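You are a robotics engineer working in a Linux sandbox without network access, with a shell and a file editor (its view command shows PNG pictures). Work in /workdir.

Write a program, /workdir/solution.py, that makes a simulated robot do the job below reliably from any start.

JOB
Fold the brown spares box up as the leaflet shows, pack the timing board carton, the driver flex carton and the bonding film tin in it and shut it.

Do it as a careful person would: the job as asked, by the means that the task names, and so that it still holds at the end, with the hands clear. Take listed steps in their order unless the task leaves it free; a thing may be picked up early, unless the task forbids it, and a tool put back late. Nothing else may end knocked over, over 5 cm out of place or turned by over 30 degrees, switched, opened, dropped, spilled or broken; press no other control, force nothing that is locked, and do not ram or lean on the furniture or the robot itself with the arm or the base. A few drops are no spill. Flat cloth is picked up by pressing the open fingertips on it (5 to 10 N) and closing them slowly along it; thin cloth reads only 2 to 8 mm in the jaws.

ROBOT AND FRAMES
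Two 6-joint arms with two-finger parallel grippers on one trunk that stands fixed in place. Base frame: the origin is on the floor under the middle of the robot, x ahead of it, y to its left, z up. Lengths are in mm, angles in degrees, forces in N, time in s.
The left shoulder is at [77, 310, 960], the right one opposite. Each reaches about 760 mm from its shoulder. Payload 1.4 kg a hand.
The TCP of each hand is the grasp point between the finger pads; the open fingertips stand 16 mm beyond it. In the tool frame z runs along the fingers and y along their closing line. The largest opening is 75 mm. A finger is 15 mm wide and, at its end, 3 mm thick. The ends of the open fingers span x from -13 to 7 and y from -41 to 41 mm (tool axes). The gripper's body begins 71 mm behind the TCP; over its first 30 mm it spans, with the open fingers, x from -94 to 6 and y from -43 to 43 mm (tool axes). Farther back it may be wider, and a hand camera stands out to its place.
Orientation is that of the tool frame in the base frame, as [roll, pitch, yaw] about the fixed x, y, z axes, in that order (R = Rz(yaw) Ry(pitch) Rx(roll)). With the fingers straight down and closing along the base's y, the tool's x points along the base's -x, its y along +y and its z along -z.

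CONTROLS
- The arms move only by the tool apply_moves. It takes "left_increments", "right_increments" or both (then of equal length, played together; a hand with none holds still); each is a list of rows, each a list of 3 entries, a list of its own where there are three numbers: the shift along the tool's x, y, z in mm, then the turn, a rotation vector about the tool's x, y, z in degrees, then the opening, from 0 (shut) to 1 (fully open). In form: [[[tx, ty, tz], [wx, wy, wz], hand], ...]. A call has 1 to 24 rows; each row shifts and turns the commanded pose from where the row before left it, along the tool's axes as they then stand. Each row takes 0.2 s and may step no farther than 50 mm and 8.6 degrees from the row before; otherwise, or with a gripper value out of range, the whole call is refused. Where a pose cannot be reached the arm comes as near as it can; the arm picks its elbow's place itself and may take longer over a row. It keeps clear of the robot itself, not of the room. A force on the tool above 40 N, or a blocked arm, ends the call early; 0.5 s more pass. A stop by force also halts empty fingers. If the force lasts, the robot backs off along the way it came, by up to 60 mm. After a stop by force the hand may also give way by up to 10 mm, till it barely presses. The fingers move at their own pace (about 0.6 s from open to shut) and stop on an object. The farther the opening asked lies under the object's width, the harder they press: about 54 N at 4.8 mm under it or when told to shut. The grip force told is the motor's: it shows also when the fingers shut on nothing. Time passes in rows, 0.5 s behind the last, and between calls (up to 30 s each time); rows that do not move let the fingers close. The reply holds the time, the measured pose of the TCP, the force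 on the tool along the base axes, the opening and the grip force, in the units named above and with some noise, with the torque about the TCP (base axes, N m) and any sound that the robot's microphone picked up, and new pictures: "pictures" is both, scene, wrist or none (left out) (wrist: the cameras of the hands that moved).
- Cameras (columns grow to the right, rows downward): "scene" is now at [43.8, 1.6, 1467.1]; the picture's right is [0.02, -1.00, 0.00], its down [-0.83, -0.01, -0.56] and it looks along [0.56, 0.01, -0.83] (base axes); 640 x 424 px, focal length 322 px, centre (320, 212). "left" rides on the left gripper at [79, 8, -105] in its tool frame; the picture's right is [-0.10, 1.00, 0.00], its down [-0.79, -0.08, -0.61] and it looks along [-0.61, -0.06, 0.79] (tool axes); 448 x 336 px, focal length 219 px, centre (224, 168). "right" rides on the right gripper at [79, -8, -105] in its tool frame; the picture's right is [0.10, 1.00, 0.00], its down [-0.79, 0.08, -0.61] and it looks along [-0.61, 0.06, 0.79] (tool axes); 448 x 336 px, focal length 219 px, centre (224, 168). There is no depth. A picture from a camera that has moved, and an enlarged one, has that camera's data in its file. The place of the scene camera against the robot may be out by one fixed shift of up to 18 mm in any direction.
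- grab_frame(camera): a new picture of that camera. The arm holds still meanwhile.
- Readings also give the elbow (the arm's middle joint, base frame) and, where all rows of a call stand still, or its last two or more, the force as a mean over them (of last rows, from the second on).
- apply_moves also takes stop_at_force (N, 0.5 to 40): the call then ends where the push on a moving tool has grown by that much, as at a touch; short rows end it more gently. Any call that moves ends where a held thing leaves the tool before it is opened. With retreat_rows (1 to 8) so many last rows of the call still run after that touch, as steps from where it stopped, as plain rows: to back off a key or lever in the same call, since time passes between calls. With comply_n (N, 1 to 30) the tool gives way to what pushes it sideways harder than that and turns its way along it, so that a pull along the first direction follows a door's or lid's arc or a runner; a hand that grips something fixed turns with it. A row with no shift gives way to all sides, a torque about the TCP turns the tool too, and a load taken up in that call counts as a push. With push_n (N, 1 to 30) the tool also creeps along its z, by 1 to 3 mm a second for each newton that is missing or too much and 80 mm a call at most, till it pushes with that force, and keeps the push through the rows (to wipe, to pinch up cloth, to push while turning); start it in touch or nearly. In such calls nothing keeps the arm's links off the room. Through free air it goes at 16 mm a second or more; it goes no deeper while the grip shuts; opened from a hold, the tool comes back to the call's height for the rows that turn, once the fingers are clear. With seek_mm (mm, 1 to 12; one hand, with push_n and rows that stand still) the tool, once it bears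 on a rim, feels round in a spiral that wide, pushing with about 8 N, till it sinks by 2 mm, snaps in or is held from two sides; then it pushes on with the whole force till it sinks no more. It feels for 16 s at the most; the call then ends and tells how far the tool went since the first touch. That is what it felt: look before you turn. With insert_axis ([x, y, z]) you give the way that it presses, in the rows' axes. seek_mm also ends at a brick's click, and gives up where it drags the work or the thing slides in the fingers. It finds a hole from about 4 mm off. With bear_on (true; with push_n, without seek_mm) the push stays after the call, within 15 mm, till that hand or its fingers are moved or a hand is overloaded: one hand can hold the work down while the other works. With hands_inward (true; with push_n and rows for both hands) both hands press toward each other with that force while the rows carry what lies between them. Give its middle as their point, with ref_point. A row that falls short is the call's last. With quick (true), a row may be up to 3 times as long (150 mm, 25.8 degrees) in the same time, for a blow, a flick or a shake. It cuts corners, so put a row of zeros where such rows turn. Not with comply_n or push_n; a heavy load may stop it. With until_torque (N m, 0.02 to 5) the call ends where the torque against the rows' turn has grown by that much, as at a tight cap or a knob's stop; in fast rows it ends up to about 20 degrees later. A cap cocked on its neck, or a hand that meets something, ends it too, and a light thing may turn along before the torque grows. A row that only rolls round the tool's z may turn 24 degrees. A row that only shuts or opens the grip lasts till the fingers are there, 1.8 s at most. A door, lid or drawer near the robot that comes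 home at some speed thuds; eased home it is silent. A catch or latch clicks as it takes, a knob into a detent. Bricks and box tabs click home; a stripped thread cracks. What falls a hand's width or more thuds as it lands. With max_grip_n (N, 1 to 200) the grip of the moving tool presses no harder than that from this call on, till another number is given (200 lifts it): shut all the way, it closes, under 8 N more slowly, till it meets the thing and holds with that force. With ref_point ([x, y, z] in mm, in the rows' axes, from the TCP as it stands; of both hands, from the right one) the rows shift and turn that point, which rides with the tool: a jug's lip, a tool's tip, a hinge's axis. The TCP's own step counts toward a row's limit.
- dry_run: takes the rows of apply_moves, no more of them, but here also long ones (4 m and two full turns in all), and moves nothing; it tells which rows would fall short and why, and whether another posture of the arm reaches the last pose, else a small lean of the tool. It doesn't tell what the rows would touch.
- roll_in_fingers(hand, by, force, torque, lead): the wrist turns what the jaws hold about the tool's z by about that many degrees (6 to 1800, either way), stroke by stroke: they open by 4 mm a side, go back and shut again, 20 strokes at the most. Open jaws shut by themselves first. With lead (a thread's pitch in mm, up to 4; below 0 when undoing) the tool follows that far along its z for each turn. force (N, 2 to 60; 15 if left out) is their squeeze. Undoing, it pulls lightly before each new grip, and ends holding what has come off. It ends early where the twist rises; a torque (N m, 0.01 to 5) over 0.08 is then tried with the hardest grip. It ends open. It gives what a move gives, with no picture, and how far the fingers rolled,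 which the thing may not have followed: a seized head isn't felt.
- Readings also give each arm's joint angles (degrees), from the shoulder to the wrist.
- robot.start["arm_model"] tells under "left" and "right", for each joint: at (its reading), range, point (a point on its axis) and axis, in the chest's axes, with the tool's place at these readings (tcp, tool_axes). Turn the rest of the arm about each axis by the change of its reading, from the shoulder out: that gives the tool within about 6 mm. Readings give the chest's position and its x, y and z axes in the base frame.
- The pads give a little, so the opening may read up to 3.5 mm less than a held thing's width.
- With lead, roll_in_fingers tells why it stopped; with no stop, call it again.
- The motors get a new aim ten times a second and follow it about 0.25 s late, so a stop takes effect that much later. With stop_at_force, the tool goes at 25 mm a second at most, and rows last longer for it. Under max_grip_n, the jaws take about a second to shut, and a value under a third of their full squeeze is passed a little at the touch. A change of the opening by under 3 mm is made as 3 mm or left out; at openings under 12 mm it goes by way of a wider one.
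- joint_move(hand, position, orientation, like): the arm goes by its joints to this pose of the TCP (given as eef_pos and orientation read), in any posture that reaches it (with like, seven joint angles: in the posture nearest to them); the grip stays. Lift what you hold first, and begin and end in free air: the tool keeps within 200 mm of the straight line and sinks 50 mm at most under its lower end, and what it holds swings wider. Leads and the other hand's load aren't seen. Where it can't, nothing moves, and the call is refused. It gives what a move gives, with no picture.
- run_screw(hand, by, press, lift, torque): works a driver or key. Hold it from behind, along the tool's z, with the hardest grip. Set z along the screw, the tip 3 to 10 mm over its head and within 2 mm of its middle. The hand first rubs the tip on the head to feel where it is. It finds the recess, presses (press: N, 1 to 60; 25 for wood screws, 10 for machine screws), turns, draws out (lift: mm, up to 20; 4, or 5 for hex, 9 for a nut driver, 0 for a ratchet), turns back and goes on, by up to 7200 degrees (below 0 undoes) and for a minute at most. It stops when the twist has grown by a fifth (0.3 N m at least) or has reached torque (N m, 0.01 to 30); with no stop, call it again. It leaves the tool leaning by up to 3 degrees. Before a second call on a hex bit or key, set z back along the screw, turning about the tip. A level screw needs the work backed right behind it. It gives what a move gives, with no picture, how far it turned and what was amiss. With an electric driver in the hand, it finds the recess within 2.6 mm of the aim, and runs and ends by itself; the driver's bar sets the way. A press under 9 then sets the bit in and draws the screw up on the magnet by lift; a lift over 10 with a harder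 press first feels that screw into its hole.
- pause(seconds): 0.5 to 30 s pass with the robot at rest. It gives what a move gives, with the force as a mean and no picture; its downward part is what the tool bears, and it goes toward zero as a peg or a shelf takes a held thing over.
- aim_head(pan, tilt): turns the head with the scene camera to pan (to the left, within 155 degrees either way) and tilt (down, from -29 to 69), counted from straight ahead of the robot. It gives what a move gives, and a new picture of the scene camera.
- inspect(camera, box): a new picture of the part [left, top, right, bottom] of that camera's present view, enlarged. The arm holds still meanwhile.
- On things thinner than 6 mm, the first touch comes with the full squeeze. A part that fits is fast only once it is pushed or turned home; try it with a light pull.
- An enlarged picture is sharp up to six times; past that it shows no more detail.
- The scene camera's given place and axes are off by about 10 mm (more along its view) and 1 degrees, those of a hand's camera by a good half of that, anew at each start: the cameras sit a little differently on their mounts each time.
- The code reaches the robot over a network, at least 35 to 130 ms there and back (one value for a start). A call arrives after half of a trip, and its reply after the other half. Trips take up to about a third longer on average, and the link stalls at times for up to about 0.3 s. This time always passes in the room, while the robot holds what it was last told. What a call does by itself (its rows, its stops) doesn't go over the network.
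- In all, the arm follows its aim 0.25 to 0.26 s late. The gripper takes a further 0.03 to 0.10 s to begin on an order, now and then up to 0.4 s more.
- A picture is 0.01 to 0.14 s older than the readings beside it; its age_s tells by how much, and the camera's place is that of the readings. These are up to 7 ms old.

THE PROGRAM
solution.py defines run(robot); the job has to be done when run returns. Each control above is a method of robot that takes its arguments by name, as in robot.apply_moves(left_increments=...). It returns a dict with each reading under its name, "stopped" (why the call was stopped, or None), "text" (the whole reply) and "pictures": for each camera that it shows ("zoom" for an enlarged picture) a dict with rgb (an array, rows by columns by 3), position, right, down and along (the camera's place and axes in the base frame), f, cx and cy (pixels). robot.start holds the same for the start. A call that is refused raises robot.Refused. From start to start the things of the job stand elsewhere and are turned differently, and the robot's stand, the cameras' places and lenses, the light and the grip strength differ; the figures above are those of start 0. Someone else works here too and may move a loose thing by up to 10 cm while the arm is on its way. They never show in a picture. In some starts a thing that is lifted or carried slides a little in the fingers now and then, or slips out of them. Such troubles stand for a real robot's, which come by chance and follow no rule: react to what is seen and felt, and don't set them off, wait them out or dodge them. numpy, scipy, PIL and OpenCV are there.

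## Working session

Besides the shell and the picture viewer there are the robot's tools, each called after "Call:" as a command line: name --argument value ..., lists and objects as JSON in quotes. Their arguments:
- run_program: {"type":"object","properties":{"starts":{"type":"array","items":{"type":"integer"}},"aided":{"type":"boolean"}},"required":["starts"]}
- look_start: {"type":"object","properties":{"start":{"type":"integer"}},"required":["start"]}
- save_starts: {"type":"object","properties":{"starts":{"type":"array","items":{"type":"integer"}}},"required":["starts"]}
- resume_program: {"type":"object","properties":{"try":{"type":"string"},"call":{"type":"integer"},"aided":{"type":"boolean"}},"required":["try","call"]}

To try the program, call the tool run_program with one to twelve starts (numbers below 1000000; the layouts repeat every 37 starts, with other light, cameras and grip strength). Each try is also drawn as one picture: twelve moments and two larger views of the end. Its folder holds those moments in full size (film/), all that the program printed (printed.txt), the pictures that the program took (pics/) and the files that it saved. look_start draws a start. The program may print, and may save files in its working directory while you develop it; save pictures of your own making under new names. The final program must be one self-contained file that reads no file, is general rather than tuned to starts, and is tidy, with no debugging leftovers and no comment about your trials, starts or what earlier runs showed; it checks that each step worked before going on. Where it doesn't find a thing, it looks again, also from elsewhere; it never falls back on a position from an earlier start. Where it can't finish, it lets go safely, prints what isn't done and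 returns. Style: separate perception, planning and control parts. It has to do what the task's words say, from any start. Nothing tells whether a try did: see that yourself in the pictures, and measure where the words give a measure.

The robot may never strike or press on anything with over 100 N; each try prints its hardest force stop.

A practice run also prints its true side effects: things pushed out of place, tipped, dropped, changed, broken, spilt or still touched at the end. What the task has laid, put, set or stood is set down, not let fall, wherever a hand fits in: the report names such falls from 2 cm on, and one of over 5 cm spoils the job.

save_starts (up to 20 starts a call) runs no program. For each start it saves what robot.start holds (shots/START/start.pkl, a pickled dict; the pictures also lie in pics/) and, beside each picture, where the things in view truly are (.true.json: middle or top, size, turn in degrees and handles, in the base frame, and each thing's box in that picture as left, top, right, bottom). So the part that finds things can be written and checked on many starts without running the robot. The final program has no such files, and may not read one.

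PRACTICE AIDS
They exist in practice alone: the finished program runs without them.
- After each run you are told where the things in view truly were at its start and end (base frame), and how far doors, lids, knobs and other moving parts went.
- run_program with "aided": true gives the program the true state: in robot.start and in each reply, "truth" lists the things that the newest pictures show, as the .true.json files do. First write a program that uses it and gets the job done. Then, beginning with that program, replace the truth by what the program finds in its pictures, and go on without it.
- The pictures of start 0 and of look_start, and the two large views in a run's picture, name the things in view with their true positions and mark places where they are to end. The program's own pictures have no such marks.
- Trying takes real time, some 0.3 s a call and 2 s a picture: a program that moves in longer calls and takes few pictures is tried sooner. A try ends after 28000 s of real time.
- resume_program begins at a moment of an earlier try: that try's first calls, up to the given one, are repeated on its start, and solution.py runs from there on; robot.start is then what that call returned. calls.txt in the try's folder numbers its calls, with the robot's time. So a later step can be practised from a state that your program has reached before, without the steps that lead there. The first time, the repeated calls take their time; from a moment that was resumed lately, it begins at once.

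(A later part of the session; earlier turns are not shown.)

```bash
cd /workdir; sed -n 1,330p src2/job.py
```

```text
from plan import *

# =============================================================================
# The job: moves that all its steps share
# =============================================================================

FRONT_WALL = 8.7    # its thickness once it is rolled


class Hands:
    def __init__(self, robot):
        self.rig = Rig(robot)
        self.arms = self.rig.arms
        self.bench = Bench(self.rig)
        self.holder = None      # the side whose hand holds a wall of the box
        self.grip = None        # that hand's pose in the box's frame

    def go(self, steps):
        """Takes hands through free air to their steps, given by side."""
        obstacles = self.bench.obstacles()
        self.rig.play({side: transit(self.arms[side], step, obstacles) for side, step in steps.items()})
        for side in steps:
            if length(self.arms[side].miss) > 18:
                self.rig.synchronise(side)

    def approach(self, steps):
        """As go, towards the box while it lies loose."""
        self.go(steps)
        if self.bench.box_has_moved():
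            raise Trouble('the box has been moved')

    def is_parked(self, side):
        return length((self.arms[side].aim - parking_pose(side, self.bench.table))[:3, 3]) < 40

    def park(self, *sides):
        steps = {side: Step(parking_pose(side, self.bench.table), point=TIP) for side in sides if not self.is_parked(side)}
        if steps:
            self.go(steps)

    def look(self, *free):
        """Clears the view, finds the box and measures these creases."""
        self.park(*SIDES)
        self.bench.find_box(*free)

    def press_on(self, side, pose, push):
        self.rig.move(side, Step(drawn_back(pose, 6), 0, point=TIP), stride=15)
        self.rig.move(side, Step(raised(pose, -3)), Step(pose, push=push), stride=4)
        if self.arms[side].miss[2] > 7:
            raise Trouble(f'what the {HANDS[side]} hand presses on does not go down')

    def let_up(self, side, pose, distance=70):
        self.rig.move(side, Step(push=-8 * Z), Step(raised(pose, -2), push=NO_PUSH), Step(raised(pose, 4)),
                      Step(drawn_back(pose, distance)), stride=25)

    def take_wall(self, side, grip, thickness, force):
        pose = self.bench.box @ grip
        self.approach({side: Step(raised(pose, 57), thickness + 30, point=TIP)})
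        self.rig.move(side, Step(raised(pose, 42), thickness + 20))
        self.rig.settle(side, within=2.5)
        self.rig.move(side, Step(pose), stride=15)
        self.rig.grip(side, force, thickness, 'the wall')
        self.holder, self.grip = side, grip

    def leave_wall(self):
        side, self.holder = self.holder, None
        pose = self.bench.box @ self.grip
        self.rig.move(side, Step(pose, push=NO_PUSH, point=TIP), Step(opening=self.arms[side].width + 18), Step(), Step(),
                      Step(raised(pose, 58)))

    def follow_holder(self):
        self.bench.box = box_under(self.arms[self.holder].pose, self.grip, self.bench.table)

    def station(self, name):
        return station(name, self.bench.folds, self.bench.room, self.bench.table)

    def carry(self, goal, *free):
        """Slides the box to the goal by the wall that is held, and sees how it then lies in the hand."""
        bench, side = self.bench, self.holder
        way = sliding_way(bench.box, goal, bench.folds, bench.room)
        self.rig.move(side, *[Step(raised(box, 2) @ self.grip, push=NO_PUSH) for box in way], stride=14)
        self.rig.settle(side)
        self.follow_holder()
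        bench.find_box(*free, held=True)
        if not is_near(bench.box, box_under(self.arms[side].pose, self.grip, bench.table), 10, 4):
            self.holder = None
            raise Trouble('the box has slid in the fingers')
        self.grip = inverse(bench.box) @ box_under(self.arms[side].aim, self.grip, bench.table) @ self.grip

    def back_off(self):
        """Stops pushing, sets the box level, lets go and draws back."""
        for side in sorted(SIDES, key=lambda side: side == self.holder):
            arm = self.arms[side]
            with suppress(Trouble):
                if side == self.holder:
                    self.follow_holder()
                    self.leave_wall()
                elif not self.is_parked(side):
                    self.rig.move(side, Step(push=NO_PUSH), Step(opening=min(arm.width + 14, FULL_OPENING)), Step(), Step())
                    self.rig.move(side, Step(drawn_back(arm.aim, 60)), stride=15)


# =============================================================================
# The job: getting ready
# =============================================================================

def find_blank(hands):
    hands.go({side: Step(parking_pose(side, hands.bench.table)) for side in SIDES})
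    for side in SIDES:
        hands.rig.synchronise(side)
    hands.bench.find_blank()
    hands.look()


def calibrate(hands, side, least):
    """Learns an arm's errors from pictures of the flat blank that its hand takes in varied postures."""
    arm, box, sightings = hands.arms[side], hands.bench.box, []
    if arm.sightings >= 9:
        return
    for pose in survey_poses(arm, side, box):
        with suppress(Trouble):     # any posture that the arm gets to will do
            hands.go({side: Step(pose, FULL_OPENING)})
        camera, covariance, fitting = locate_camera(hands.rig.hand_view(side), box)
        if fitting > 90:
            sightings.append((arm.reading, arm.command, camera, covariance))
            if len(sightings) in (1, 3):
                arm.calibrate(sightings)
    hands.look()
    if len(sightings) < least or not is_near(box, hands.bench.box, 2, 0.7):
        raise Trouble('the blank was not seen often enough in one place')
    if arm.calibrate(sightings) > 1.5:
        raise Trouble('the pictures of the blank do not agree')
    arm.sightings = len(sightings)


def draw_into_place(hands):
    """Slides the flat blank, stroke by stroke, to where its sides are folded."""
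    bench = hands.bench
    for _ in range(9):
        if is_near(bench.box, hands.station('sides'), 10, 4):
            return
        make_way(hands)
        ways = [stroke_way(bench.box, hands.station('sides'), bench.room, share) for share in (1, 0.6, 0.3)]
        strokes = ((way, drag_stroke(hands.arms, way, bench.room)) for way in ways)
        way, stroke = next((each for each in strokes if each[1]), (None, None))
        if stroke is None:
            raise Trouble('the blank lies out of reach')
        drag(hands, stroke)
        bench.box = way[-1]
        hands.look()
    raise Trouble('the blank does not follow the fingers')


def drag(hands, stroke):
    hands.approach({side: Step(raised(poses[0], 25), 0, point=TIP) for side, poses in stroke.items()})
    hands.rig.move_both({side: [Step(raised(poses[0], -3))] for side, poses in stroke.items()}, stride=4)
    steps = {}
    for side, poses in stroke.items():
        steps[side] = [Step(poses[0], push=-7 * Z)]
        for first, last in zip(poses, poses[1:]):
            way = last[:3, 3] - first[:3, 3]
            steps[side].append(Step(last, push=7 * (0.45 * way / max(length(way), 1.0) - Z)))
        steps[side] += [Step(push=-2 * Z), Step(raised(poses[-1], 20), push=NO_PUSH)]
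    hands.rig.move_both(steps, stride=12)


# =============================================================================
# The job: folding the tray
# =============================================================================

def fold_side(hands, side):
    """Folds a side over while the other hand holds the base down."""
    rig, bench, name = hands.rig, hands.bench, ('side', side)
    if bench.folds[name] > 52:
        return
    jaws = Jaws(bench.box @ crease_frame(name), -side)
    outer, _, inner = jaws.fingers()
    hold = fingertip_on(bench.box, -side, 45, 0, CARD, 30)
    flat = bench.folds[name] < 15
    hands.approach({side: inner(-24, 20, -4, 75) if flat else outer(62, 12, -30, 60),
                    -side: Step(shift(55 * Z - 70 * jaws.outward) @ hold, 0)})
    if flat:
        prise_side(hands, side, jaws)
    rig.move_both({side: [outer(56, 8, -30, 52), outer(55, 4, -30, 42)],
                   -side: [Step(shift(55 * Z - 20 * jaws.outward) @ hold), Step(raised(hold, 12))]})
    hands.press_on(-side, hold, 3 * jaws.outward - 20 * Z)
    rig.move(side, outer(53, -1, -30, 42), outer(42, -1, -30, 42, (-6, 0)), stride=5)
    rig.move(side, outer(36, 8, -30, 42, (-6, 1)), outer(23, 20, -8, 42, (-6, 0)), stride=5)
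    rig.move(side, outer(0, 25, 3, 42, (-5, 0)), outer(-22, 20, -3, 42, (-7, -3)), stride=8)
    rig.move(side, outer(12, 30, -5, 42), outer(30, 60, -10, 42), stride=10)
    hands.let_up(-side, hold)
    bench.folds[name] = 68
    hands.look(name)
    if bench.folds[name] <= 52:
        raise Trouble('the side has not stayed up')


def prise_side(hands, side, jaws):
    """Lifts a side's edge off the table: one finger presses the base, the other bites on the edge, the hand rocks."""
    rig = hands.rig
    outer, _, inner = jaws.fingers()
    rig.move(side, inner(-24, 9, -4, 75))
    rig.settle(side, within=2)
    rig.move(side, inner(-24, 0, -4, 75), inner(-24, CARD, -4, 75, (0, -14)), stride=4)
    rig.move(side, inner(-24, CARD, -4, 69, (0, -14), 55), max_grip_n=6)
    width = hands.arms[side].width
    rig.move(side, inner(-24, CARD, -3, width, (-3, -21), width - 18), max_grip_n=14)
    rig.move(side, inner(-24, CARD, 24, width - 6, (-3, -21), width - 18), turn=6)
    rig.move(side, inner(-24, CARD, 22, 75, (0, -12)), inner(-24, CARD + 6, 10, 75), outer(57, 8, -30, 60), turn=6)


def set_sides(hands):
    """Bends both sides far over and holds them there, so that they spring back no farther than upright."""
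    rig, bench = hands.rig, hands.bench
    names = [('side', side) for side in SIDES]
    jaws = {side: Jaws(bench.box @ crease_frame(('side', side)), -side) for side in SIDES}

    def step(side, x, z, push=(0, 0)):
        return jaws[side].step(0, x, z, -15, 0, push)

    def places():
        return np.transpose([jaws[side].place(hands.arms[side].pose) for side in SIDES])

    def slopes():
        x, z = places()
        return np.degrees(np.arctan2(z - CARD / 2, x))

    hands.approach({side: step(side, 42, 60) for side in SIDES})
    rig.move_both({side: [step(side, 38, 29)] for side in SIDES})
    rig.settle(*SIDES, within=2)
    rig.move_both({side: [step(side, 22, 29, (-1, 0)), step(side, 4, 30, (-4, 0)), step(side, -19, 24, (-6.5, -3))]
                   for side in SIDES}, stride=8)
    first, forces, end = slopes(), np.full(2, 14.0), rig.clock + 18
    while rig.clock < end:
        if places()[0].min() < -42:
            raise Trouble('a finger has slipped over its side')
        rig.move_both({side: [step(side, -21, 21, (-6, -force)), Step(), Step(), Step()] for side, force in zip(SIDES, forces)})
        bent = slopes() - first
        forces = np.clip(forces + 1.5 * (bent < 9.8) - 4 * (bent > 11.2), 4, 22)
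    rig.move_both({side: [step(side, -17, 25, (-4, -2)), step(side, 14, 32), step(side, 26, 65)] for side in SIDES}, stride=10)
    bench.folds.update(with_walls(88, -13, -13))
    hands.look(*names)
    if min(bench.folds[name] for name in names) < 78:
        raise Trouble('the sides do not stand upright')


def fold_ears(hands, side):
    """Folds both ears of a side in, while the other hand holds the lid down."""
    bench = hands.bench
    goal = ear_station(hands.arms, bench.box, bench.folds, bench.room, side)
    if goal is not bench.box:
        make_way(hands, goal)
        hands.take_wall(LEFT, side_wall_grip(LEFT), CARD, 25)
        hands.carry(goal)
        hands.leave_wall()
    hold = lid_hold(bench.box, -side)
    hands.approach({-side: Step(drawn_back(hold, 65), 0)})
    hands.press_on(-side, hold, -12 * Z)
    for ear in ears_to_fold(bench.folds, side):
        fold_ear(hands, side, ear)
    hands.let_up(-side, hold)
    hands.look()


def fold_ear(hands, side, ear):
    rig, box, folds = hands.rig, hands.bench.box, hands.bench.folds
    sweep = ear_sweep(hands.arms[side], box, ear, folds[ear])
    if sweep is None:
        raise Trouble('the ear lies out of reach')
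    first, lean, most = sweep
    at, reach = partial(ear_pinch, box, ear), partial(ear_reach, box, ear, folds[ear], first, lean)
    hands.go({side: reach(back=35)})
    rig.move(side, reach(), stride=10)
    rig.move(side, at(first, 24, lean=lean, radius=33), at(first, 12, lean=lean), stride=8, max_grip_n=25)
    rig.grip(side, 25, CARD, 'the ear')
    folds[ear] = max(first, 20)
    rig.move(side, *[at(angle, push=1, lean=np.interp(angle, (first, 110), (lean, 15)))
                     for angle in np.linspace(first, most, 22)[1:]], turn=7.5)
    folds[ear] = 60
    rig.check_grip(side, CARD, 'the ear')
    rig.wait(12)
    rig.move(side, *[at(angle) for angle in np.linspace(most, 87, 11)[1:]], turn=7.5)
    rig.move(side, at(87, 18), Step(), at(87, 18, back=45), stride=12)
    folds[ear] = TRAY[ear]


def fold_front(hands):
    """Raises the front wall, rolls its inner half over the ears and presses the tabs into their slots."""
    bench = hands.bench
    if bench.folds['front'] > 80:
        return
    make_way(hands)
    hands.take_wall(LEFT, side_wall_grip(LEFT), CARD, 25)
    hands.carry(hands.station('front'))
    curled = bench.folds['top'] + bench.folds['inner'] > 55
    if curled:
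        catch_front(hands)
    else:
        raise_front(hands)
    bench.folds.update(front=52, top=40, inner=20)
    clicks = hands.rig.clicks
    roll_front(hands, 60 if curled else 76)
    hands.leave_wall()
    for inset in (3, 6, 0):
        if hands.rig.clicks == clicks:
            latch_front(hands, inset)
    hands.rig.move(RIGHT, Step(opening=30, push=NO_PUSH), Step(), Step(raised(hands.arms[RIGHT].aim, 55)))
    bench.folds.update(with_walls(90, 90, 87), front=90, top=90, inner=90)
    hands.look('front')
    if bench.folds['front'] <= 80:
        bench.folds.update(top=45, inner=45)
        raise Trouble('the front wall has sprung open')


def front_jaws(hands):
    return Jaws(hands.bench.box @ crease_frame('front', 20), -1, -15)


def side_wall_pressed(hands):
    """The left hand pressing the box on the table against the right hand's push."""
    return Step(hands.bench.box @ raised(hands.grip, -8), push=4 * front_jaws(hands).outward - 20 * Z)


def raise_front(hands):
    """The left hand lifts the box a little, so that the right fingers get under the front wall and push it up."""
    rig, bench, box, grip, jaws = hands.rig, hands.bench, hands.bench.box, hands.grip, front_jaws(hands)
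    middle, out = jaws.fingers()[1], jaws.outward
    hands.go({RIGHT: middle(115, 40, -22, 0)})
    if bench.folds['front'] < 20:
        lifted = box @ turn_about(279 * Y, X, -5.5) @ turn_about(-86.5 * X, Y, -6) @ raised(grip, -8)
        rig.move_both({LEFT: [Step(lifted)], RIGHT: [middle(111, 9, -22, 0)]}, stride=10)
```

```bash
cd /workdir; sed -n 330,740p src2/job.py
```

```text
        rig.move_both({LEFT: [Step(lifted)], RIGHT: [middle(111, 9, -22, 0)]}, stride=10)
        rig.settle(RIGHT, within=3)
        rig.move_both({LEFT: [Step(push=out), Step(push=5 * out)],
                       RIGHT: [middle(87, 8, -22, 0, (-1, 0)), middle(86, 8, -22, 0, (-6, 0))]}, stride=8)
    rig.move_both({LEFT: [Step(box @ raised(grip, -6), push=5 * out - 4 * Z), side_wall_pressed(hands)],
                   RIGHT: [middle(86, 9, -22, 0, (-6, 3)), middle(85, 12, -22, 0, (-6, 4))]}, stride=5)
    rig.move(RIGHT, middle(71, 36, -22, 0, (-5, 2)), middle(50, 64, -22, 0, (-3, 0)), middle(22, 76, -30, 0, (-3, 0)), stride=7)
    hands.follow_holder()
    bench.folds.update(front=66, top=8, inner=8)
    bench.find_box('front', held=True)
    if bench.folds['front'] < 45:
        raise Trouble('the front wall has not come up')


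def catch_front(hands):
    """Brings the right hand before a front wall that has been rolled once and has sprung open."""
    hands.go({RIGHT: front_jaws(hands).step(INNER, 45, 60, -42, 44)})
    hands.rig.move(LEFT, side_wall_pressed(hands))


def roll_front(hands, height):
    """One finger leads the wall's upper half over and down, while the other comes to stand behind the wall."""
    rig, arm, jaws = hands.rig, hands.arms[RIGHT], front_jaws(hands)
    outer, _, inner = jaws.fingers()
    x = jaws.place(arm.pose, INNER, arm.width)[0]
    rig.move(RIGHT, inner(x, height, -42, 44, (-2, 0)), turn=4, stride=8, max_grip_n=15)
    rig.steer(RIGHT, inner(-2, height, -42, 44, (-4, 0)), inner(-16, (height + 64) / 2, -42, 44, (-6, -3)),
              inner(-27, 61, -42, 44, (-5, -5)))
    rig.steer(RIGHT, outer(1.4, 33, -35, 41, (-6, -5)), outer(1.4, 35, -15, 37, (-5, -5)), outer(1.4, 30, 0, 34, (-4, -6)),
              outer(1.4, 19, 0, 31, (-3, -6)), axes=[Z], most=4)
    rig.move(RIGHT, *[outer(1.4, 19, 0, width, (-3, -width / 5)) for width in (28, 25, 22, 18, 14)])
    rig.move(RIGHT, Step(opening=0), max_grip_n=25)
    rig.move(RIGHT, jaws.step(0, jaws.place(arm.pose)[0], 19, 0, 0, (0, -4)))
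    rig.check_grip(RIGHT, FRONT_WALL, 'the rolled wall')


def latch_front(hands, inset):
    """The left fingers press on the rolled wall, while the right ones work its tabs to and fro till they click home."""
    rig, jaws, clicks = hands.rig, front_jaws(hands), hands.rig.clicks
    x, z = jaws.place(hands.arms[RIGHT].pose)
    top = fingertip_on(hands.bench.box, LEFT, 62, inset - 69 - x, CARD + 46, 22)
    rig.move(LEFT, Step(drawn_back(top, 25), 0), stride=15)
    rig.move(LEFT, Step(drawn_back(top, 8)))
    rig.settle(LEFT, within=2)
    down = top[:3, 2] - Z
    rig.move(LEFT, Step(raised(top, -2)), Step(push=13 * down), stride=3)
    for opening, squeeze, press in 2 * [(14, 12, 13), (14, 12, 2), (14, 12, 13), (0, 12, 8), (0, 35, 13)]:
        if rig.clicks == clicks:
            rig.move_both({LEFT: [Step(push=press * down), Step(), Step()],
                           RIGHT: [jaws.step(0, x, z, 0, 0, opening=opening), Step(), Step()]}, max_grip_n=squeeze)
    hands.let_up(LEFT, top, 25)


# =============================================================================
# The job: folding the lid
# =============================================================================

WINGS = [('wing', RIGHT), ('wing', LEFT)]
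LID_FOLDED = {'back': 21, 'flap': 32, **dict.fromkeys(WINGS, 65)}   # the least angles at which these creases have to rest


def fold_lid(hands):
    """The right hand holds the front wall; the left raises the back wall and folds the lid's wings and flap in."""
    bench = hands.bench
    make_way(hands)
    hands.take_wall(RIGHT, front_wall_grip(-30), FRONT_WALL, 60)
    if not lid_is_folded(bench.folds):
        hands.carry(lid_station(hands.arms, hands.station('lid'), hands.grip))
    wings = [wing for wing in WINGS if bench.folds[wing] < LID_FOLDED[wing]]
    if bench.folds['back'] < (38 if wings else LID_FOLDED['back']):
        raise_back(hands)
    for _, side in wings:
        fold_wing(hands, side)
    if bench.folds['flap'] < LID_FOLDED['flap']:
        fold_flap(hands)
    hands.park(LEFT)
    hands.carry(hands.station('front'))
    hands.leave_wall()
    hands.look(*LID_FOLDED)
    if not lid_is_folded(bench.folds):
        raise Trouble('the lid has sprung back too far')


def lid_is_folded(folds):
    return all(folds[name] >= least for name, least in LID_FOLDED.items())


def raise_back(hands):
    """Tips the box so that the lid comes off the table, pinches the lid and bends the back wall upright."""
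    rig, bench, box, grip = hands.rig, hands.bench, hands.bench.box, hands.grip
    rest = max(bench.folds['back'], 0)
    tip = max(27 - rest, 0)
    rig.move(RIGHT, *[Step(tipped(box, part * tip) @ raised(grip, 1)) for part in (1 / 3, 2 / 3, 1)])
    hands.go({LEFT: lid_pinch(tipped(box, tip), rest, opening=60, back=80)})
    rig.move(LEFT, lid_pinch(tipped(box, tip), rest, opening=60), stride=15)
    rig.grip(LEFT, 40, CARD, 'the lid')
    way = [(tipped(box, min(tip, angle)), max(rest, slope), lift)
           for angle, slope, lift in ((27, 0, 0), (24, 5, 2), (21, 10, 4), (18, 15, 5), (12, 24, 5), (6, 33, 5), (0, 42, 5))]
    way += [(box, slope, 5 + max(0, slope - 75) / 30) for slope in np.linspace(48, 90, 8)]
    rig.move_both({RIGHT: [counter_hold(pose, grip, slope, lift) for pose, slope, lift in way],
                   LEFT: [lid_pinch(pose, slope, -max(0, slope - 78) / 2, push=lift) for pose, slope, lift in way]})
    rig.wait(5)
    rig.move(LEFT, *[lid_pinch(box, slope, push=(slope - 48) / 10) for slope in np.linspace(80, 48, 5)])
    rig.move_both({LEFT: [lid_pinch(box, 48, opening=30), Step(), lid_pinch(box, 48, opening=40, back=85)],
                   RIGHT: [Step(box @ grip, push=-6 * Z, point=TIP), Step(), Step()]})
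    bench.folds.update(back=45, flap=min(bench.folds['flap'], 20))
    bench.find_box('back', held=True)
    if bench.folds['back'] < 38:
        raise Trouble('the back wall has not stayed up')


def fold_wing(hands, side):
    rig, folds = hands.rig, hands.bench.folds
    at = partial(wing_pinch, hands.bench.box, side)
    rest, first = max(folds['back'], 42), max(folds['wing', side], 0)
    come_to_lid(hands, at(rest, first, 44, back=85))
    rig.move(LEFT, at(rest, first, 44), stride=15)
    rig.grip(LEFT, 25, CARD, 'the wing')
    rig.move(LEFT, *[at(50, angle) for angle in np.linspace(first, 160, 23)[1:]], turn=7.5)
    rig.check_grip(LEFT, CARD, 'the wing')
    rig.wait(10)
    rig.move(LEFT, *[at(50, angle) for angle in np.linspace(160, 90, 11)[1:-1]], at(rest, 90), turn=7.5)
    rig.move(LEFT, at(rest, 90, 18), Step(), at(rest, 90, 18, back=85), stride=18)
    folds['wing', side] = 90


def fold_flap(hands):
    """Lowers the lid while it bends the flap, to stay within the wrist's reach, and then raises it again."""
    rig, folds = hands.rig, hands.bench.folds
    at = partial(flap_pinch, hands.bench.box)
    rest, first = folds['back'], folds['flap']
    come_to_lid(hands, at(rest, first, 50, back=45))
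    rig.move(LEFT, at(rest, first, 50), stride=15)
    rig.grip(LEFT, 25, CARD, 'the flap')
    rig.move(LEFT, *[at(max(rest - angle / 2, 12), angle) for angle in np.linspace(first, 108, 16)[1:]], turn=7.5)
    rig.check_grip(LEFT, CARD, 'the flap')
    rig.move(LEFT, *[at(*pair) for pair in np.linspace((12, 108), (55, 44), 9)[1:]], at(46, 48), at(38, 52))
    rig.move(LEFT, at(38, 52, 20), Step(), at(38, 52, 20, back=40), stride=12)
    folds.update(back=31, flap=52)


def come_to_lid(hands, step):
    if hands.is_parked(LEFT):
        hands.go({LEFT: step})
    else:
        hands.rig.move(LEFT, step, stride=25, turn=7.5)


# =============================================================================
# The job: the items
# =============================================================================

def find_item(hands, item):
    """Finds an item with the scene camera, or else from above with a hand's camera."""
    bench = hands.bench
    if bench.find_item(item):
        return bench.items[item]
    for side in SIDES:
        for pose in lookout_poses(side, bench.table):
            hands.go({side: Step(pose, FULL_OPENING)})
            view = hands.rig.hand_view(side)
            if any(bench.spot_item(view, item, near) for near in bench.likely_places(view, item)):
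                hands.park(side)
                return bench.items[item]
        hands.park(side)
    raise Trouble(f'the {item.name} is nowhere to be seen')


def make_way(hands, by_way_of=None):
    """Sets aside each item that lies where the box has yet to go."""
    bench = hands.bench
    footprint = Footprint(bench.box, bench.folds, bench.room, by_way_of)
    for item in ITEMS:
        glimpse = item_candidates(hands.rig.head, item, bench.table, bench.room.edge)[0]
        if item not in bench.items or length(glimpse - bench.items[item][:3, 3]) > 20:
            find_item(hands, item)
    for item in sorted(ITEMS, key=lambda each: -abs(bench.items[each][1, 3])):
        for attempt in range(5):
            if footprint.distance(apply(bench.items[item], item.points)).min() > 22:
                break
            if attempt == 4:
                raise Trouble(f'the {item.name} is in the way')
            others = {other: pose for other, pose in bench.items.items() if other is not item}
            try:
                transfer(hands, item, free_places(item, bench.items[item], others, footprint, bench.room))
            except Trouble as trouble:
                print(f'While setting the {item.name} aside: {trouble}.')
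                hands.back_off()
            hands.look()
            find_item(hands, item)


def pack(hands, item, allowances=(0, 0, 2)):
    """Puts an item into the box, and sets it right there as long as it is out of place by more than the allowance."""
    find_item(hands, item)
    for allowance in allowances:
        if hands.bench.is_packed(item, allowance):
            return
        transfer(hands, item, item.berths(hands.bench.box))
        hands.look()
        find_item(hands, item)
    if not hands.bench.is_packed(item, 4):
        raise Trouble(f'the {item.name} does not lie in its place')


def check_contents(hands):
    for item in ITEMS:
        pack(hands, item, (4, 4))


def transfer(hands, item, targets):
    """Takes an item from where it was seen to one of the target poses."""
    bench = hands.bench
    grasp, target = choose_grasp(hands.arms, item, bench.items[item], targets, bench.box, bench.obstacles(but=item))
    place = pick(hands, grasp)
    try:
        set_down(hands, grasp, target)
    except Trouble:
        if hands.arms[grasp.side].width > grasp.width - 6:
            set_down(hands, grasp, place)
        raise


def pick(hands, grasp):
    """Looks at the item once more from just above it, and grips it. Returns its pose."""
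    rig, bench, side, item = hands.rig, hands.bench, grasp.side, grasp.item
    place = bench.items[item]
    hands.go({side: grasp.step(place, 50, FULL_OPENING)})
    if not bench.spot_item(rig.hand_view(side), item, place[:3, 3]):
        raise Trouble(f'the {item.name} is no longer there')
    seen = bench.items[item]
    turn = 0 if item.round else wrap(yaw_of(seen) - yaw_of(place), item.symmetry)
    if apart(place, seen)[0] > 15 or abs(turn) > 15:
        raise Trouble(f'the {item.name} has been moved')
    place = level(*seen[:3, 3], yaw_of(place) + turn)
    rig.move(side, grasp.step(place, 22, grasp.width + grasp.PLAY), Step(), stride=15)
    rig.settle(side)
    rig.move(side, grasp.step(place, 0, grasp.width + grasp.PLAY), stride=8)
    rig.settle(side, within=2)
    rig.grip(side, 18, grasp.width, f'the {item.name}')
    grasp.allow_for(place[:3, :3].T @ hands.arms[side].miss)
    return place


def set_down(hands, grasp, target):
    """Carries the item that is held to the target and lets go of it once it rests there."""
    rig, bench, side, item = hands.rig, hands.bench, grasp.side, grasp.item
    arm = hands.arms[side]
    now = box_under(arm.aim, grasp.pose, bench.table)
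    way = carrying_way(item, now, target, bench.box, bench.obstacles(but=item))
    rig.move(side, *[grasp.step(pose) for pose in way], stride=14)
    rig.check_grip(side, grasp.width, f'the {item.name}')
    rig.move(side, grasp.step(target, 24), stride=12)
    rig.settle(side)
    rig.move(side, grasp.step(target, 6), stride=7)
    if arm.miss[2] < 6:
        rig.settle(side, within=2)
    rig.move(side, grasp.step(target, -2), stride=4)
    if arm.miss[2] > 9:
        raise Trouble(f'the {item.name} has met something')
    rig.move(side, Step(opening=grasp.width + grasp.PLAY - 2), Step(), Step())
    bench.items[item] = target
    rig.move(side, grasp.step(target, 58, grasp.width + grasp.PLAY - 2), stride=15)


# =============================================================================
# The job: shutting the box
# =============================================================================

def shut_box(hands):
    bench = hands.bench
    if bench.folds['back'] + bench.folds['lid'] < 160:
        hands.take_wall(RIGHT, front_wall_grip(0), FRONT_WALL, 60)
        hands.carry(hands.station('shut'), 'back', 'lid', 'flap')
        straddle = partial(lid_straddle, lid_jaws(hands)[0])
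        swing_lid_over(hands, straddle)
        if not any(tuck_flap(hands, straddle) for _ in range(3)):
            raise Trouble('the flap does not go in')
    else:
        hands.approach({RIGHT: lid_jaws(hands)[1].step(0, -12, 82, -8, 16)})
    press_lid(hands)
    bench.folds.update(SHUT)
    hands.look('back', 'lid', 'flap')
    if bench.folds['back'] + bench.folds['lid'] < 173 or bench.folds['flap'] < 35:
        raise Trouble('the lid is not down')


def lid_jaws(hands):
    """The left jaws across the back wall and the right ones across the front wall."""
    return Jaws(hands.bench.box @ crease_frame('back'), 1, 12), Jaws(hands.bench.box @ crease_frame('front'), -1)


def swing_lid_over(hands, straddle):
    """The left fingers push the back wall upright and the lid over, till the flap hangs above the front wall."""
    rig, folds = hands.rig, hands.bench.folds
    back, front = lid_jaws(hands)
    behind, stop = partial(lid_push, back), front.fingers()[0]
    slope, bend = folds['back'], max(folds['lid'], 0)
    rake, over = max(slope + bend - 22, 10), max(bend, 17)
    last_rake = max(20, over + 3)
    rig.move(LEFT, behind(slope, bend, 60, offset=(125, 130 - bend)), behind(slope, bend, rake + 10, offset=(125, 30)),
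             behind(slope, bend, rake, offset=(90, 0)), stride=25, turn=7.5, max_grip_n=25)
    rig.move(LEFT, behind(slope, bend, rake, offset=11 * direction(slope + bend - 70)), stride=15)
    rig.move(LEFT, *[behind(angle, bend, each, 1.5) for angle, each in np.linspace((slope, rake), (90, last_rake), 7)],
             behind(90, (bend + over) / 2, last_rake, 4), behind(90, over, last_rake, 4), stride=12)
    widths = np.linspace(0, straddle(over, 4, 0).opening, 9)[1:]
    rig.move(LEFT, *[behind(90, over, last_rake - 2, 4, opening=width) for width in widths], straddle(over, 4, 0))
    hands.holder = None
    rig.move(RIGHT, stop(1.4, 12, 0, 22, (-3, 0)), Step(), stop(1.4, 36, 0, 22, (-3, 0)), stop(1.4, 36, -55, 26, (-4, 0)), turn=7)
    rig.move_both({LEFT: [straddle(max(angle, over), 4, 0) for angle in (25, 35, 45, 50)],
                   RIGHT: [stop(1.4, 36, -55, 26, (-force, 0)) for force in (4, 3.5, 2.5, 2)]})
    rig.move(RIGHT, front.step(0, 35, 55, -55, 26))


def tuck_flap(hands, straddle):
    """The right hand bends the flap in and leads it inside the front wall while the lid comes down. Tells whether it is in."""
    rig, bench, ajar = hands.rig, hands.bench, 62
    rig.move_both({LEFT: [straddle(ajar, 3.5, 0)], RIGHT: [shoehorn(lid_jaws(hands)[1], (45, 95), 0, -10)]})
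    bench.folds.update(back=90, lid=ajar)
    bench.find_box('lid', 'flap', held=True)
    front, bend, rest = lid_jaws(hands)[1], bench.folds['lid'], min(bench.folds['flap'], 80)
    horn = partial(shoehorn, front)
    rig.move(RIGHT, horn(flap_edge(bend, rest) + (12, -9), 0, -10), stride=12)
    rig.settle(RIGHT, within=2)
    last = next(angle for angle in range(130) if flap_edge(bend, angle)[0] < -10)
    way = [(ajar, 3.5, flap_edge(bend, angle) + (3, -9), push, tilt)
           for angle, push, tilt in np.linspace((rest, 1, -10), (max(last, rest), 3.2, -28), 5)]
    extra = 0
    for angle, on_lid, place, push, tilt in way + [(64, 5, (-7, 58), 3, -28), (67, 6, (-7, 53), 3, -28)]:
        rig.move_both({LEFT: [straddle(angle, on_lid, 0.55 * push)], RIGHT: [horn(place, push + extra, tilt)]}, stride=6)
        extra = np.clip(extra + 0.15 * hands.arms[RIGHT].miss @ front.outward, -3, 3)
    rig.move_both({LEFT: [straddle(angle, on_lid, 3.3) for angle, on_lid in ((68, 7), (72, 8), (76, 11))],
                   RIGHT: [horn((-17, 52), 6), horn((-16, 44), 6, -24, 19), horn((-15, 37), 6, -20, 17)]}, stride=4)
    rig.move(LEFT, straddle(80, 16, 3.3), Step(), stride=5)
    if hands.arms[LEFT].miss[2] > 6 or hands.arms[RIGHT].miss[2] > 5 or front.place(hands.arms[RIGHT].pose)[0] > -3:
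        rig.move_both({LEFT: [straddle(ajar, 2, 3), straddle(ajar, 2, 0)],
                       RIGHT: [horn((-15, 70), 4), horn((45, 95))]}, stride=8)
        return False
    rig.move_both({LEFT: [straddle(81, 14, 2), straddle(81, 6, 0), straddle(81, 2.5, 0)],
                   RIGHT: [horn((-12, 52), 2, -20, 17), horn((2, 78), 0, -20, 17), front.step(0, -12, 82, -8, 16)]}, stride=8)
    bench.folds.update(SHUT)
    return True


def press_lid(hands):
    """Presses the lid's front edge down flush with the top of the front wall, and then that wall down into its slots."""
    back, front = lid_jaws(hands)
    middle = front.fingers()[1]
    hands.rig.move(RIGHT, middle(-12, 47, -8, 16, (0, -3)), middle(-12, 47, -8, 16, (0, -9)), stride=8)
    if not hands.is_parked(LEFT):
        loose = lid_straddle(back, 88, 0, 0)
        hands.rig.move(LEFT, loose, Step(drawn_back(loose.pose, 60)))
    hands.rig.move(RIGHT, middle(-12, 50, -8, 16), middle(-12, 70, -8, 16))
    hands.park(LEFT)
    seam = hands.bench.box @ tool_at(upright(-Y), np.array([0, -62, 48.0]))
    hands.rig.move(RIGHT, Step(raised(seam, 18), 0), turn=7.5)
    hands.rig.settle(RIGHT, within=2)
    hands.press_on(RIGHT, seam, -30 * Z)
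    hands.let_up(RIGHT, seam, 50)


# =============================================================================
# The job as a whole
# =============================================================================

TRIES = 4


def job_steps():
    """Each step's name, what does it, and the creases that may stand at any angle if it goes wrong."""
    sides = [('side', side) for side in SIDES]
    steps = [('find the box', find_blank, None)]
    steps += [(f'calibrate the {HANDS[side]} arm', partial(calibrate, side=side, least=2), []) for side in SIDES]
    steps += [('find the free part of the table', lambda hands: hands.bench.take_bearings(), []),
              ('draw the blank into place', draw_into_place, [])]
    steps += [(f'calibrate the {HANDS[side]} arm fully', partial(calibrate, side=side, least=7), []) for side in SIDES]
    steps += [(f'fold the {HANDS[side]} side up', partial(fold_side, side=side), [('side', side)]) for side in SIDES]
    steps += [('set the sides upright', set_sides, sides)]
    steps += [(f'fold the {HANDS[side]} ears in', partial(fold_ears, side=side), []) for side in (RIGHT, LEFT)]
    steps += [('roll the front wall', fold_front, ['front', 'inner']),
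              ('fold the back wall and the lid', fold_lid, list(LID_FOLDED))]
    steps += [(f'pack the {item.name}', partial(pack, item=item), []) for item in ITEMS]
    return steps + [('check the contents', check_contents, []), ('shut the box', shut_box, ['back', 'lid', 'flap'])]


def attempt(hands, name, step, creases):
    """Tries a step, and after trouble looks and tries again. Tells whether it is done."""
    for earlier in range(TRIES):
        try:
            if earlier and creases is not None:
                hands.look(*creases)
            step(hands)
            return True
        except Trouble as trouble:
            print(f'While trying to {name}: {trouble}.')
            hands.back_off()
    return False


def run(robot):
    hands = Hands(robot)
    steps = job_steps()
    while steps and attempt(hands, *steps[0]):
        steps.pop(0)
    with suppress(Trouble):
        hands.park(*SIDES)
    print('Not done: ' + ', '.join(name for name, *_ in steps) + '.' if steps else 'The box is folded, packed and shut.')
```

```bash
cd /workdir; cat src2/bench.py src2/blank.py; cat dev2/h.py; cat lg.sh
```

```text
from ctl import *

# =============================================================================
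# What is known of the things on the table
# =============================================================================

BENCH_HEIGHT = 740.0    # a first guess; the blank's size in the pictures corrects it


class Bench:
    def __init__(self, rig):
        self.rig = rig
        self.box = level(400, 0, BENCH_HEIGHT, 0)
        self.folds = dict(FLAT)
        self.items = {}             # the pose of each item when it was last seen
        self.room = None
        self.last_card = None       # where the card's colour was when the box was last found

    @property
    def table(self):
        return self.box[2, 3]

    def obstacles(self, but=None):
        """Points on the edges of the box and of the items."""
        return np.vstack([panel_edges(self.box, self.folds)]
                         + [apply(pose, item.points) for item, pose in self.items.items() if item is not but])

    def find_blank(self):
        """Finds the flat blank and, from it, the table's plane. Turns the head if need be."""
        for pan in (None, 0, 25, -25):
            if pan is not None:
                self.rig.turn_head(pan, 58)
            self.rig.head_error = np.eye(4)
            view = self.rig.scene_view()
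            seen = search_box(view, self.box, FLAT, np.inf, 180)
            for each in (view, self.rig.close_view(apply(seen, RIM), 30)):
                camera, _, fitting = locate_camera(each, seen, (8, 5, 3, 2, 2))
                seen = each.pose @ inverse(camera) @ seen
            if fitting > 0.4 * len(RIM):
                self.box = level(*seen[:3, 3], yaw_of(seen))
                self.rig.head_error = self.box @ inverse(seen)
                return
        raise Trouble('the flat box is nowhere to be seen')

    def take_bearings(self):
        """Ties the frame to the arms' true feet, and finds the free part of the table."""
        feet = [apply(arm.mount, arm.chain.points[0]) - arm.chain.points[0] for arm in self.rig.arms.values()]
        correction = shift(-np.mean(feet, axis=0))
        self.rig.shift_world(correction)
        self.box = correction @ self.box
        self.room = Room(self.rig.head, self.table)
        self.rig.ignored = self.room.drawings

    def find_box(self, *free, held=False):
        """Finds the box and measures the free creases. A box that is held can only be close to where it is thought to be."""
        view = self.rig.scene_view()
        try:
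            self.box, self.folds = self.measure_box(view, free, *((25, 12) if held else (160, 60)))
        except Trouble:
            if held:
                raise
            self.box, self.folds = self.measure_box(view, free, np.inf, 180)
        self.last_card = view.card

    def measure_box(self, view, free, distance, turn):
        box, folds = self.box, self.folds
        for _ in range(2 if free else 1):
            folds = search_folds(view, box, folds, free)
            box = search_box(view, box, folds, distance, turn)
        close = self.rig.close_view(np.vstack(panel_corners(box, folds)), 35)
        box, folds, share = locate_box(close, box, folds, free)
        if share < 0.35:
            raise Trouble('the box does not look as it should')
        return box, folds

    def box_has_moved(self):
        """Whether card shows, near the box, where there was none, and the box then proves to lie elsewhere."""
        view = self.rig.scene_view()
        near = ndimage.distance_transform_edt(view.silhouette(self.box, self.folds) == 0)
        new = ndimage.distance_transform_edt(self.last_card == 0) > 2.5
        if (view.card * (new & (near > 2.5) & (near < 40))).sum() < 60:
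            return False
        return not is_near(self.box, self.measure_box(view, (), 130, 30)[0], 5, 2)

    def resting_place(self, place):
        """The place, at the height of the table or of the box's floor, whichever lies there."""
        inside = (np.abs(apply(inverse(self.box), place)[:2]) < PANELS['base'].outline.max(0)).all()
        return np.r_[place[:2], self.table + CARD * inside]

    def likely_places(self, view, item):
        """Where the item was last, and the places that have its colour in this view."""
        last = [self.items[item][:3, 3]] if item in self.items else []
        return [self.resting_place(place) for place in last + item_candidates(view, item, self.table, self.room.edge)]

    def find_item(self, item):
        """Finds the item with the scene camera."""
        places = self.likely_places(self.rig.head, item)
        return any(self.spot_item(self.rig.close_view(near[None], 85), item, near) for near in places)

    def spot_item(self, view, item, near):
        pose = locate_item(view, item, near)
        if pose is not None:
            self.items[item] = pose
        return pose is not None

    def is_packed(self, item, allowance):
        """Whether the item, when last seen, lay in its place in the box, clear of where the flap and the wings come down."""
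        x, y, _ = apply(inverse(self.box) @ self.items[item], item.points).T
        offsets = [apart(self.items[item], berth) for berth in item.berths(self.box)]
        in_place = any(distance < 10 + allowance and (item.round or turn < 12) for distance, turn in offsets)
        return in_place and max(-53 - y.min(), np.abs(x).max() - 78) < allowance
from geo import *

# =============================================================================
# The box. Its frame lies on the table under the middle of its base: x to the
# right, y towards the lid, z up. A crease reads 0 when flat and 90 when folded.
# =============================================================================

CARD = 2.7
LEFT, RIGHT = SIDES = (-1, 1)
BLANK_MIDDLE = np.array([0, 56.0, 0])


def mirrored(outline):
    return [(-x, y) for x, y in outline[::-1]]


def symmetric(half):
    return half + mirrored(half)


class Panel:
    """A flat part of the blank and the crease that joins it to its parent."""

    def __init__(self, parent, crease, axis, outline):
        self.parent = parent
        self.crease = np.array([*crease, CARD / 2])
        self.axis = np.array(axis, float)
        self.outline = np.array(outline, float)


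def die_cut():
    """The panels by name, parents first, with their outlines counter-clockwise."""
    panels = {
        'base': Panel(None, (0, 0), X, symmetric([(86.5, -69), (86.5, 69)])),
        'front': Panel('base', (0, -69), -X, symmetric([(88, -114.2), (88, -74), (86.8, -69)])),
        'top': Panel('front', (0, -114.2), -X, symmetric([(83.5, -120.9), (83.9, -114.2)])),
        'inner': Panel('top', (0, -120.9), -X, symmetric(
            [(29.9, -162.7), (31.8, -165.7), (63.3, -165.7), (65.1, -162.7), (81, -162.7), (83.5, -120.9)])),
        'back': Panel('base', (0, 69), X, symmetric([(86.5, 69), (86.5, 113.8)])),
        'lid': Panel('back', (0, 113.8), X, symmetric([(82.9, 113.8), (82.9, 241.8)])),
        'flap': Panel('lid', (0, 241.8), X, symmetric([(77.1, 241.8), (65.7, 278.8)])),
    }
    for side, place in ((RIGHT, list), (LEFT, mirrored)):
        panels['side', side] = Panel('base', (86.5 * side, 0), -side * Y, place(
            [(86.5, -65.8), (131.7, -65.8), (131.7, 65.8), (86.5, 65.8)]))
        panels['front ear', side] = Panel(('side', side), (0, -65.8), -X, place(
            [(89.9, -65.8), (89.9, -123.6), (119.8, -123.6), (129.7, -103.4), (129.7, -65.8)]))
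        panels['back ear', side] = Panel(('side', side), (0, 65.8), X, place(
            [(89.9, 65.8), (129.7, 65.8), (129.7, 98.5), (120.1, 117.8), (89.9, 117.8)]))
        panels['wing', side] = Panel('lid', (82 * side, 0), -side * Y, place(
            [(82, 120.4), (89.3, 121.8), (97.9, 128.3), (107.8, 140.5), (119.3, 160.8), (119.3, 220.8), (82, 236)]))
    return panels


PANELS = die_cut()
SLOTS = [np.array(place([(29.4, -64), (29.4, -59.8), (66.1, -59.8), (66.1, -64)])) for place in (list, mirrored)]


def panel_poses(folds):
    """For each panel, the pose that takes it from the flat blank to where these crease angles put it."""
    poses = {'base': np.eye(4)}
    for name, panel in PANELS.items():
        if panel.parent:
            poses[name] = poses[panel.parent] @ turn_about(panel.crease, panel.axis, folds[name])
    return poses


def on_card(point):
    def within(outline):
        return cv2.pointPolygonTest(np.float32(outline), (float(point[0]), float(point[1])), True) > -0.01
    return any(within(panel.outline) for panel in PANELS.values()) and not any(map(within, SLOTS))


def edge_points(outline):
    """Points 5 mm apart along an outline, and its direction at each."""
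    samples = []
    for first, last in zip(outline, np.roll(outline, -1, 0)):
        span = length(last - first)
        along = np.r_[last - first, 0] / span
        count = int(span / 5) if span > 8 else 0
        samples += [(np.r_[first, 0] + along * (2.5 + (span - 5) * (k + 0.5) / count), along) for k in range(count)]
    return np.array(samples).transpose(1, 0, 2)


def flat_rim():
    """Points along the cut edges of the flat blank, their directions, and the ways that lead off the card."""
    outlines = [panel.outline for panel in PANELS.values()] + SLOTS
    points, tangents = np.hstack([edge_points(outline) for outline in outlines])
    normals = np.cross(tangents, Z)
    cut = [not on_card(point) for point in points + 1.2 * normals]
    return points[cut] + Z * CARD, tangents[cut], normals[cut]


RIM, RIM_TANGENTS, RIM_NORMALS = flat_rim()
RIM_SLITS = np.array([on_card(point) for point in RIM + 6 * RIM_NORMALS])
EDGES = {name: edge_points(panel.outline) for name, panel in PANELS.items()}
CORNERS = {name: np.array([[*corner, z] for z in (0, CARD) for corner in panel.outline])
           for name, panel in PANELS.items()}


def panel_corners(box, folds):
    return [apply(box @ pose, CORNERS[name]) for name, pose in panel_poses(folds).items()]


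def panel_edges(box, folds, along=0.0):
    """Points along all edges of all panels, on both faces; each moved on by so much along its edge."""
    return np.vstack([apply(box @ pose, EDGES[name][0] + along * EDGES[name][1] + Z * face)
                      for name, pose in panel_poses(folds).items() for face in (0, CARD)])


def with_walls(side, front_ear, back_ear):
    """Crease angles that are the same on the left and on the right."""
    return {(name, each): angle for each in SIDES
            for name, angle in (('side', side), ('front ear', front_ear), ('back ear', back_ear))}


FLAT = {name: 0.0 for name in PANELS}
TRAY = {**FLAT, **with_walls(90, 90, 87), 'front': 90, 'top': 90, 'inner': 90}
SHUT = {**TRAY, 'back': 88, 'lid': 92, 'flap': 88, ('wing', LEFT): 90, ('wing', RIGHT): 90}


class Item:
    """A thing to be packed. Its frame lies under its middle, with x along its length."""

    HEIGHT = 18.0

    def __init__(self, name, hue, size, berth, symmetry):
        self.name = name
        self.hue = hue              # direction of its colour in the plane of log red/green and log blue/green
        self.size = np.array(size)
        self.berth = berth          # its place in the box, lengthwise along y
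        self.symmetry = symmetry    # a turn after which it grips and packs as before
        self.round = symmetry < 90
        if self.round:
            outline = direction(np.arange(0, 360, 10)).T * self.size / 2
        else:
            corners = np.array([[1, 1], [-1, 1], [-1, -1], [1, -1]]) * self.size / 2
            outline = np.vstack([corners, edge_points(corners)[0, :, :2]])
        self.points = np.array([[*point, z] for z in (0, self.HEIGHT) for point in outline])
        self.radius = float(np.linalg.norm(outline, axis=1).max())

    def turns(self):
        """The turns about its upright axis that leave it as it was."""
        return [level(0, 0, 0, yaw) for yaw in range(0, 360, self.symmetry)]

    def berths(self, box):
        return [box @ level(*self.berth, CARD, 90) @ turn for turn in self.turns()]


ITEMS = [Item('timing board carton', 21, (92, 46), (-41, 2), 180),
         Item('driver flex carton', 125, (50, 46), (35, 32), 90),
         Item('bonding film tin', -134, (46, 46), (35, -22), 30)]
"""Dev harness: logs truth, saves state after each step, resumes from a saved state."""
import sys,pickle,time,os; sys.path.insert(0,'/workdir/src2'); sys.dont_write_bytecode=True
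import job,bench,ctl; from job import *
np.set_printoptions(precision=1,suppress=True,linewidth=200)
NAMES={'front wall':'front','wall top':'top','inner wall':'inner','back wall':'back','lid':'lid','lid flap':'flap'}
for s_,w_ in ((LEFT,'left'),(RIGHT,'right')): NAMES.update({w_+' side':('side',s_),w_+' front ear':('front ear',s_),w_+' back ear':('back ear',s_),w_+' lid wing':('wing',s_)})
def short(n): return n if isinstance(n,str) else 'LR'[n[1]>0]+''.join(w[0] for w in n[0].split())
def who(depth=2):
    f=sys._getframe(depth)
    while f.f_back and (f.f_code.co_filename.endswith(('ctl.py','h.py','bench.py')) and not f.f_code.co_filename.endswith('job.py') or f.f_code.co_name in('go','approach','park','press_on','let_up','look')): f=f.f_back
    return f'{f.f_code.co_name}:{f.f_lineno}'
def log(*a):
    with open('log.txt','a') as f: print(*a,file=f)
class Spy:
    def __init__(s,robot,n=0,truth=None):
        s.robot=robot; s.start=robot.start; s.n=n; s.truth=truth or {}; s.Refused=robot.Refused; s.see(robot.start)
    def see(s,r):
        for t in r.get('truth',None) or []: s.truth[t['name'].replace('brown spares box ','')]=t
        return r
    def __getattr__(s,name):
        def f(*a,**k):
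            s.n+=1; r=s.see(getattr(s.robot,name)(*a,**k))
            if r.get('stopped'): print('  !!',s.n,who(),r['stopped'])
            if 'left_joint angles' in r and name!='grab_frame':
                line=f"{s.n} {who()} t={r['clock']:.0f} {ang()} {tbox()} {r.get('heard') or ''}"
                if 'raise_front' in line and 'inner wall' in s.truth: line+=' iz=%d'%(s.truth['inner wall']['centre'][2]-741)
                for side,arm in H.arms.items():
                    if arm.hand+'_increments' in k:
                        q=arm.reading; arm.read(r); B=inverse(H.bench.box)
                        line+=f" |{arm.hand[0]} {apply(B@arm.pose,arm.goal.point).round()} miss{(B[:3,:3]@arm.miss).round()} F{(-B[:3,:3]@np.array(r[arm.hand+'_contact_force'])).round()} w{arm.width}"
                log(line.replace('. ',' ').replace('.]',']').replace('  ',' ').replace('  ',' ').replace('[ ','['))
                with open('text.txt','a') as f: f.write(f"--- {s.n}\n"+r['text'][:r['text'].find('truth')]+'\n')
            return r
        return f
_L={}
def tfolds(): return {NAMES[k]:t['now'] for k,t in H.rig.robot.truth.items() if k in NAMES and 'now' in t}
def ang(full=False):
    F=tfolds(); out=' '.join(f'{short(k)}={v:.0f}' for k,v in F.items() if (abs(v)>1.5 if full else abs(v-_L.get(k,0))>1.5))
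    _L.update({k:v for k,v in F.items() if full or abs(v-_L.get(k,0))>1.5}); return out
def tbox():
    t=H.rig.robot.truth.get('brown spares box'); return '' if t is None else '(%d,%d,%d%s)'%(*t['centre'][:2],t['yaw'],',tilt %d'%t['tilt'] if t['tilt'] else '')
def hook():
    fb,lb,cv=Bench.find_box,bench.locate_box,Rig.close_view; last={}
    def locate(view,box,folds,free):
        r=lb(view,box,folds,free); last['share']=r[2]; n=H.rig.robot.n
        im=view.rgb.copy(); im[view.hidden>0]//=2; c,_=cv2.findContours(np.uint8(view.silhouette(r[0],r[1])),cv2.RETR_LIST,cv2.CHAIN_APPROX_NONE); cv2.drawContours(im,c,-1,(0,255,255),1)
        cv2.imwrite(f'fit_{n:03d}.jpg',im[...,::-1]); pickle.dump((view.rgb,view.pose,view.focal,view.centre,view.hidden>0,H.rig.casts['scene'],box,folds,free,tfolds()),open(f'fit_{n:03d}.pkl','wb')); return r
    def find_box(s,*free,**k):
        try: fb(s,*free,**k)
        finally:
            t=H.rig.robot.truth.get('brown spares box'); F=tfolds()
            log(f"  LOOK {H.rig.robot.n} {who()} share {last.get('share',0):.2f}",*( [s.box[:2,3]-t['centre'][:2],'%.1f'%wrap(yaw_of(s.box)-t['yaw'])] if t else []),*[f'{short(n)} {s.folds[n]:.0f}/{F.get(n,0):.0f}' for n in free])
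    bench.locate_box=locate; Bench.find_box=find_box
    si=Bench.spot_item
    def spot(s,view,item,near):
        ok=si(s,view,item,near); t=H.rig.robot.truth.get(item.name); n=H.rig.robot.n
        pickle.dump((view.rgb,view.pose,view.focal,view.centre,view.colours.astype('f2'),item.name,near),open(f'item_{n:03d}.pkl','wb'))
        log(f"  ITEM {n} {who()} {item.name}",ok,*([s.items[item][:2,3]-t['centre'][:2],'%.1f'%wrap(yaw_of(s.items[item])-t['yaw'],item.symmetry),'z',t['centre'][2],t['tilt']] if t and ok else [])); return ok
    Bench.spot_item=spot
    mb,hm=Bench.measure_box,Bench.box_has_moved
    def moved(s):
        n=H.rig.robot.n; r=hm(s)
        if H.rig.robot.n>n+1:
            log('  SUSPECT',n,who(),r,tbox()); v=H.rig.head; cv2.imwrite(f'moved_{n:03d}.png',np.hstack([v.rgb[...,::-1],np.uint8(np.dstack([v.card,s.last_card,v.silhouette(s.box,s.folds)])*255)]))
        return r
    Bench.box_has_moved=moved
    ca=Arm.calibrate
    def cal(s,x):
        r=ca(s,x); log('  CAL',s.hand,len(x),'%.2f'%r,s.offsets,apply(s.mount,s.chain.points[0])-s.chain.points[0]); return r
    Arm.calibrate=cal
def save(name):
    sp=H.rig.robot; H.rig.robot=None; items=H.bench.items; H.bench.items={ITEMS.index(i):p for i,p in items.items()}
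    pickle.dump((H,sp.n,sp.truth),open(f'{name}.pkl','wb')); H.rig.robot=sp; H.bench.items=items
def begin(robot,path=None):
    global H
    if path is None: H=Hands(Spy(robot))
    else:
        H,n,truth=pickle.load(open(f'/workdir/runs/{path}.pkl','rb')); H.rig.robot=Spy(robot,n,truth); H.bench.items={ITEMS[i]:p for i,p in H.bench.items.items()}
        if not hasattr(H.rig,'ignored'): H.rig.ignored=[]
    hook(); return H
def steps(which,quiet=()):
    for k in which:
        JS=job_steps(); ok=True
        for name,step,creases in (JS[4:7] if k==4 else JS[17:] if k==15 else [JS[k if k<4 else k+2]]): ok=ok and attempt(H,name,step,creases)
        save(f's{k}')
        line=f'{k} {name[:20]} {"" if ok else "FAILED "}call {H.rig.robot.n} t={H.rig.clock:.0f} {tbox()} {ang(True)}'; log('STEP',line)
        if k not in quiet or not ok: print(line)
        if not ok: return False
    return True

def whole(robot):
    begin(robot); ok=steps(range(16),quiet=range(15))
    with suppress(Trouble): H.park(*SIDES)
#!/bin/bash
# lg.sh run first last
awk -v a=$2 -v b=$3 '{n=($1+0>0)?$1+0:($1=="STEP"?last:$2+0); if($1+0>0)last=$1+0; if(n>=a&&n<=b)print}' runs/$1/log.txt | cut -c1-${4:-190} | sed 's/ t=[0-9]*//; s/  */ /g'
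```

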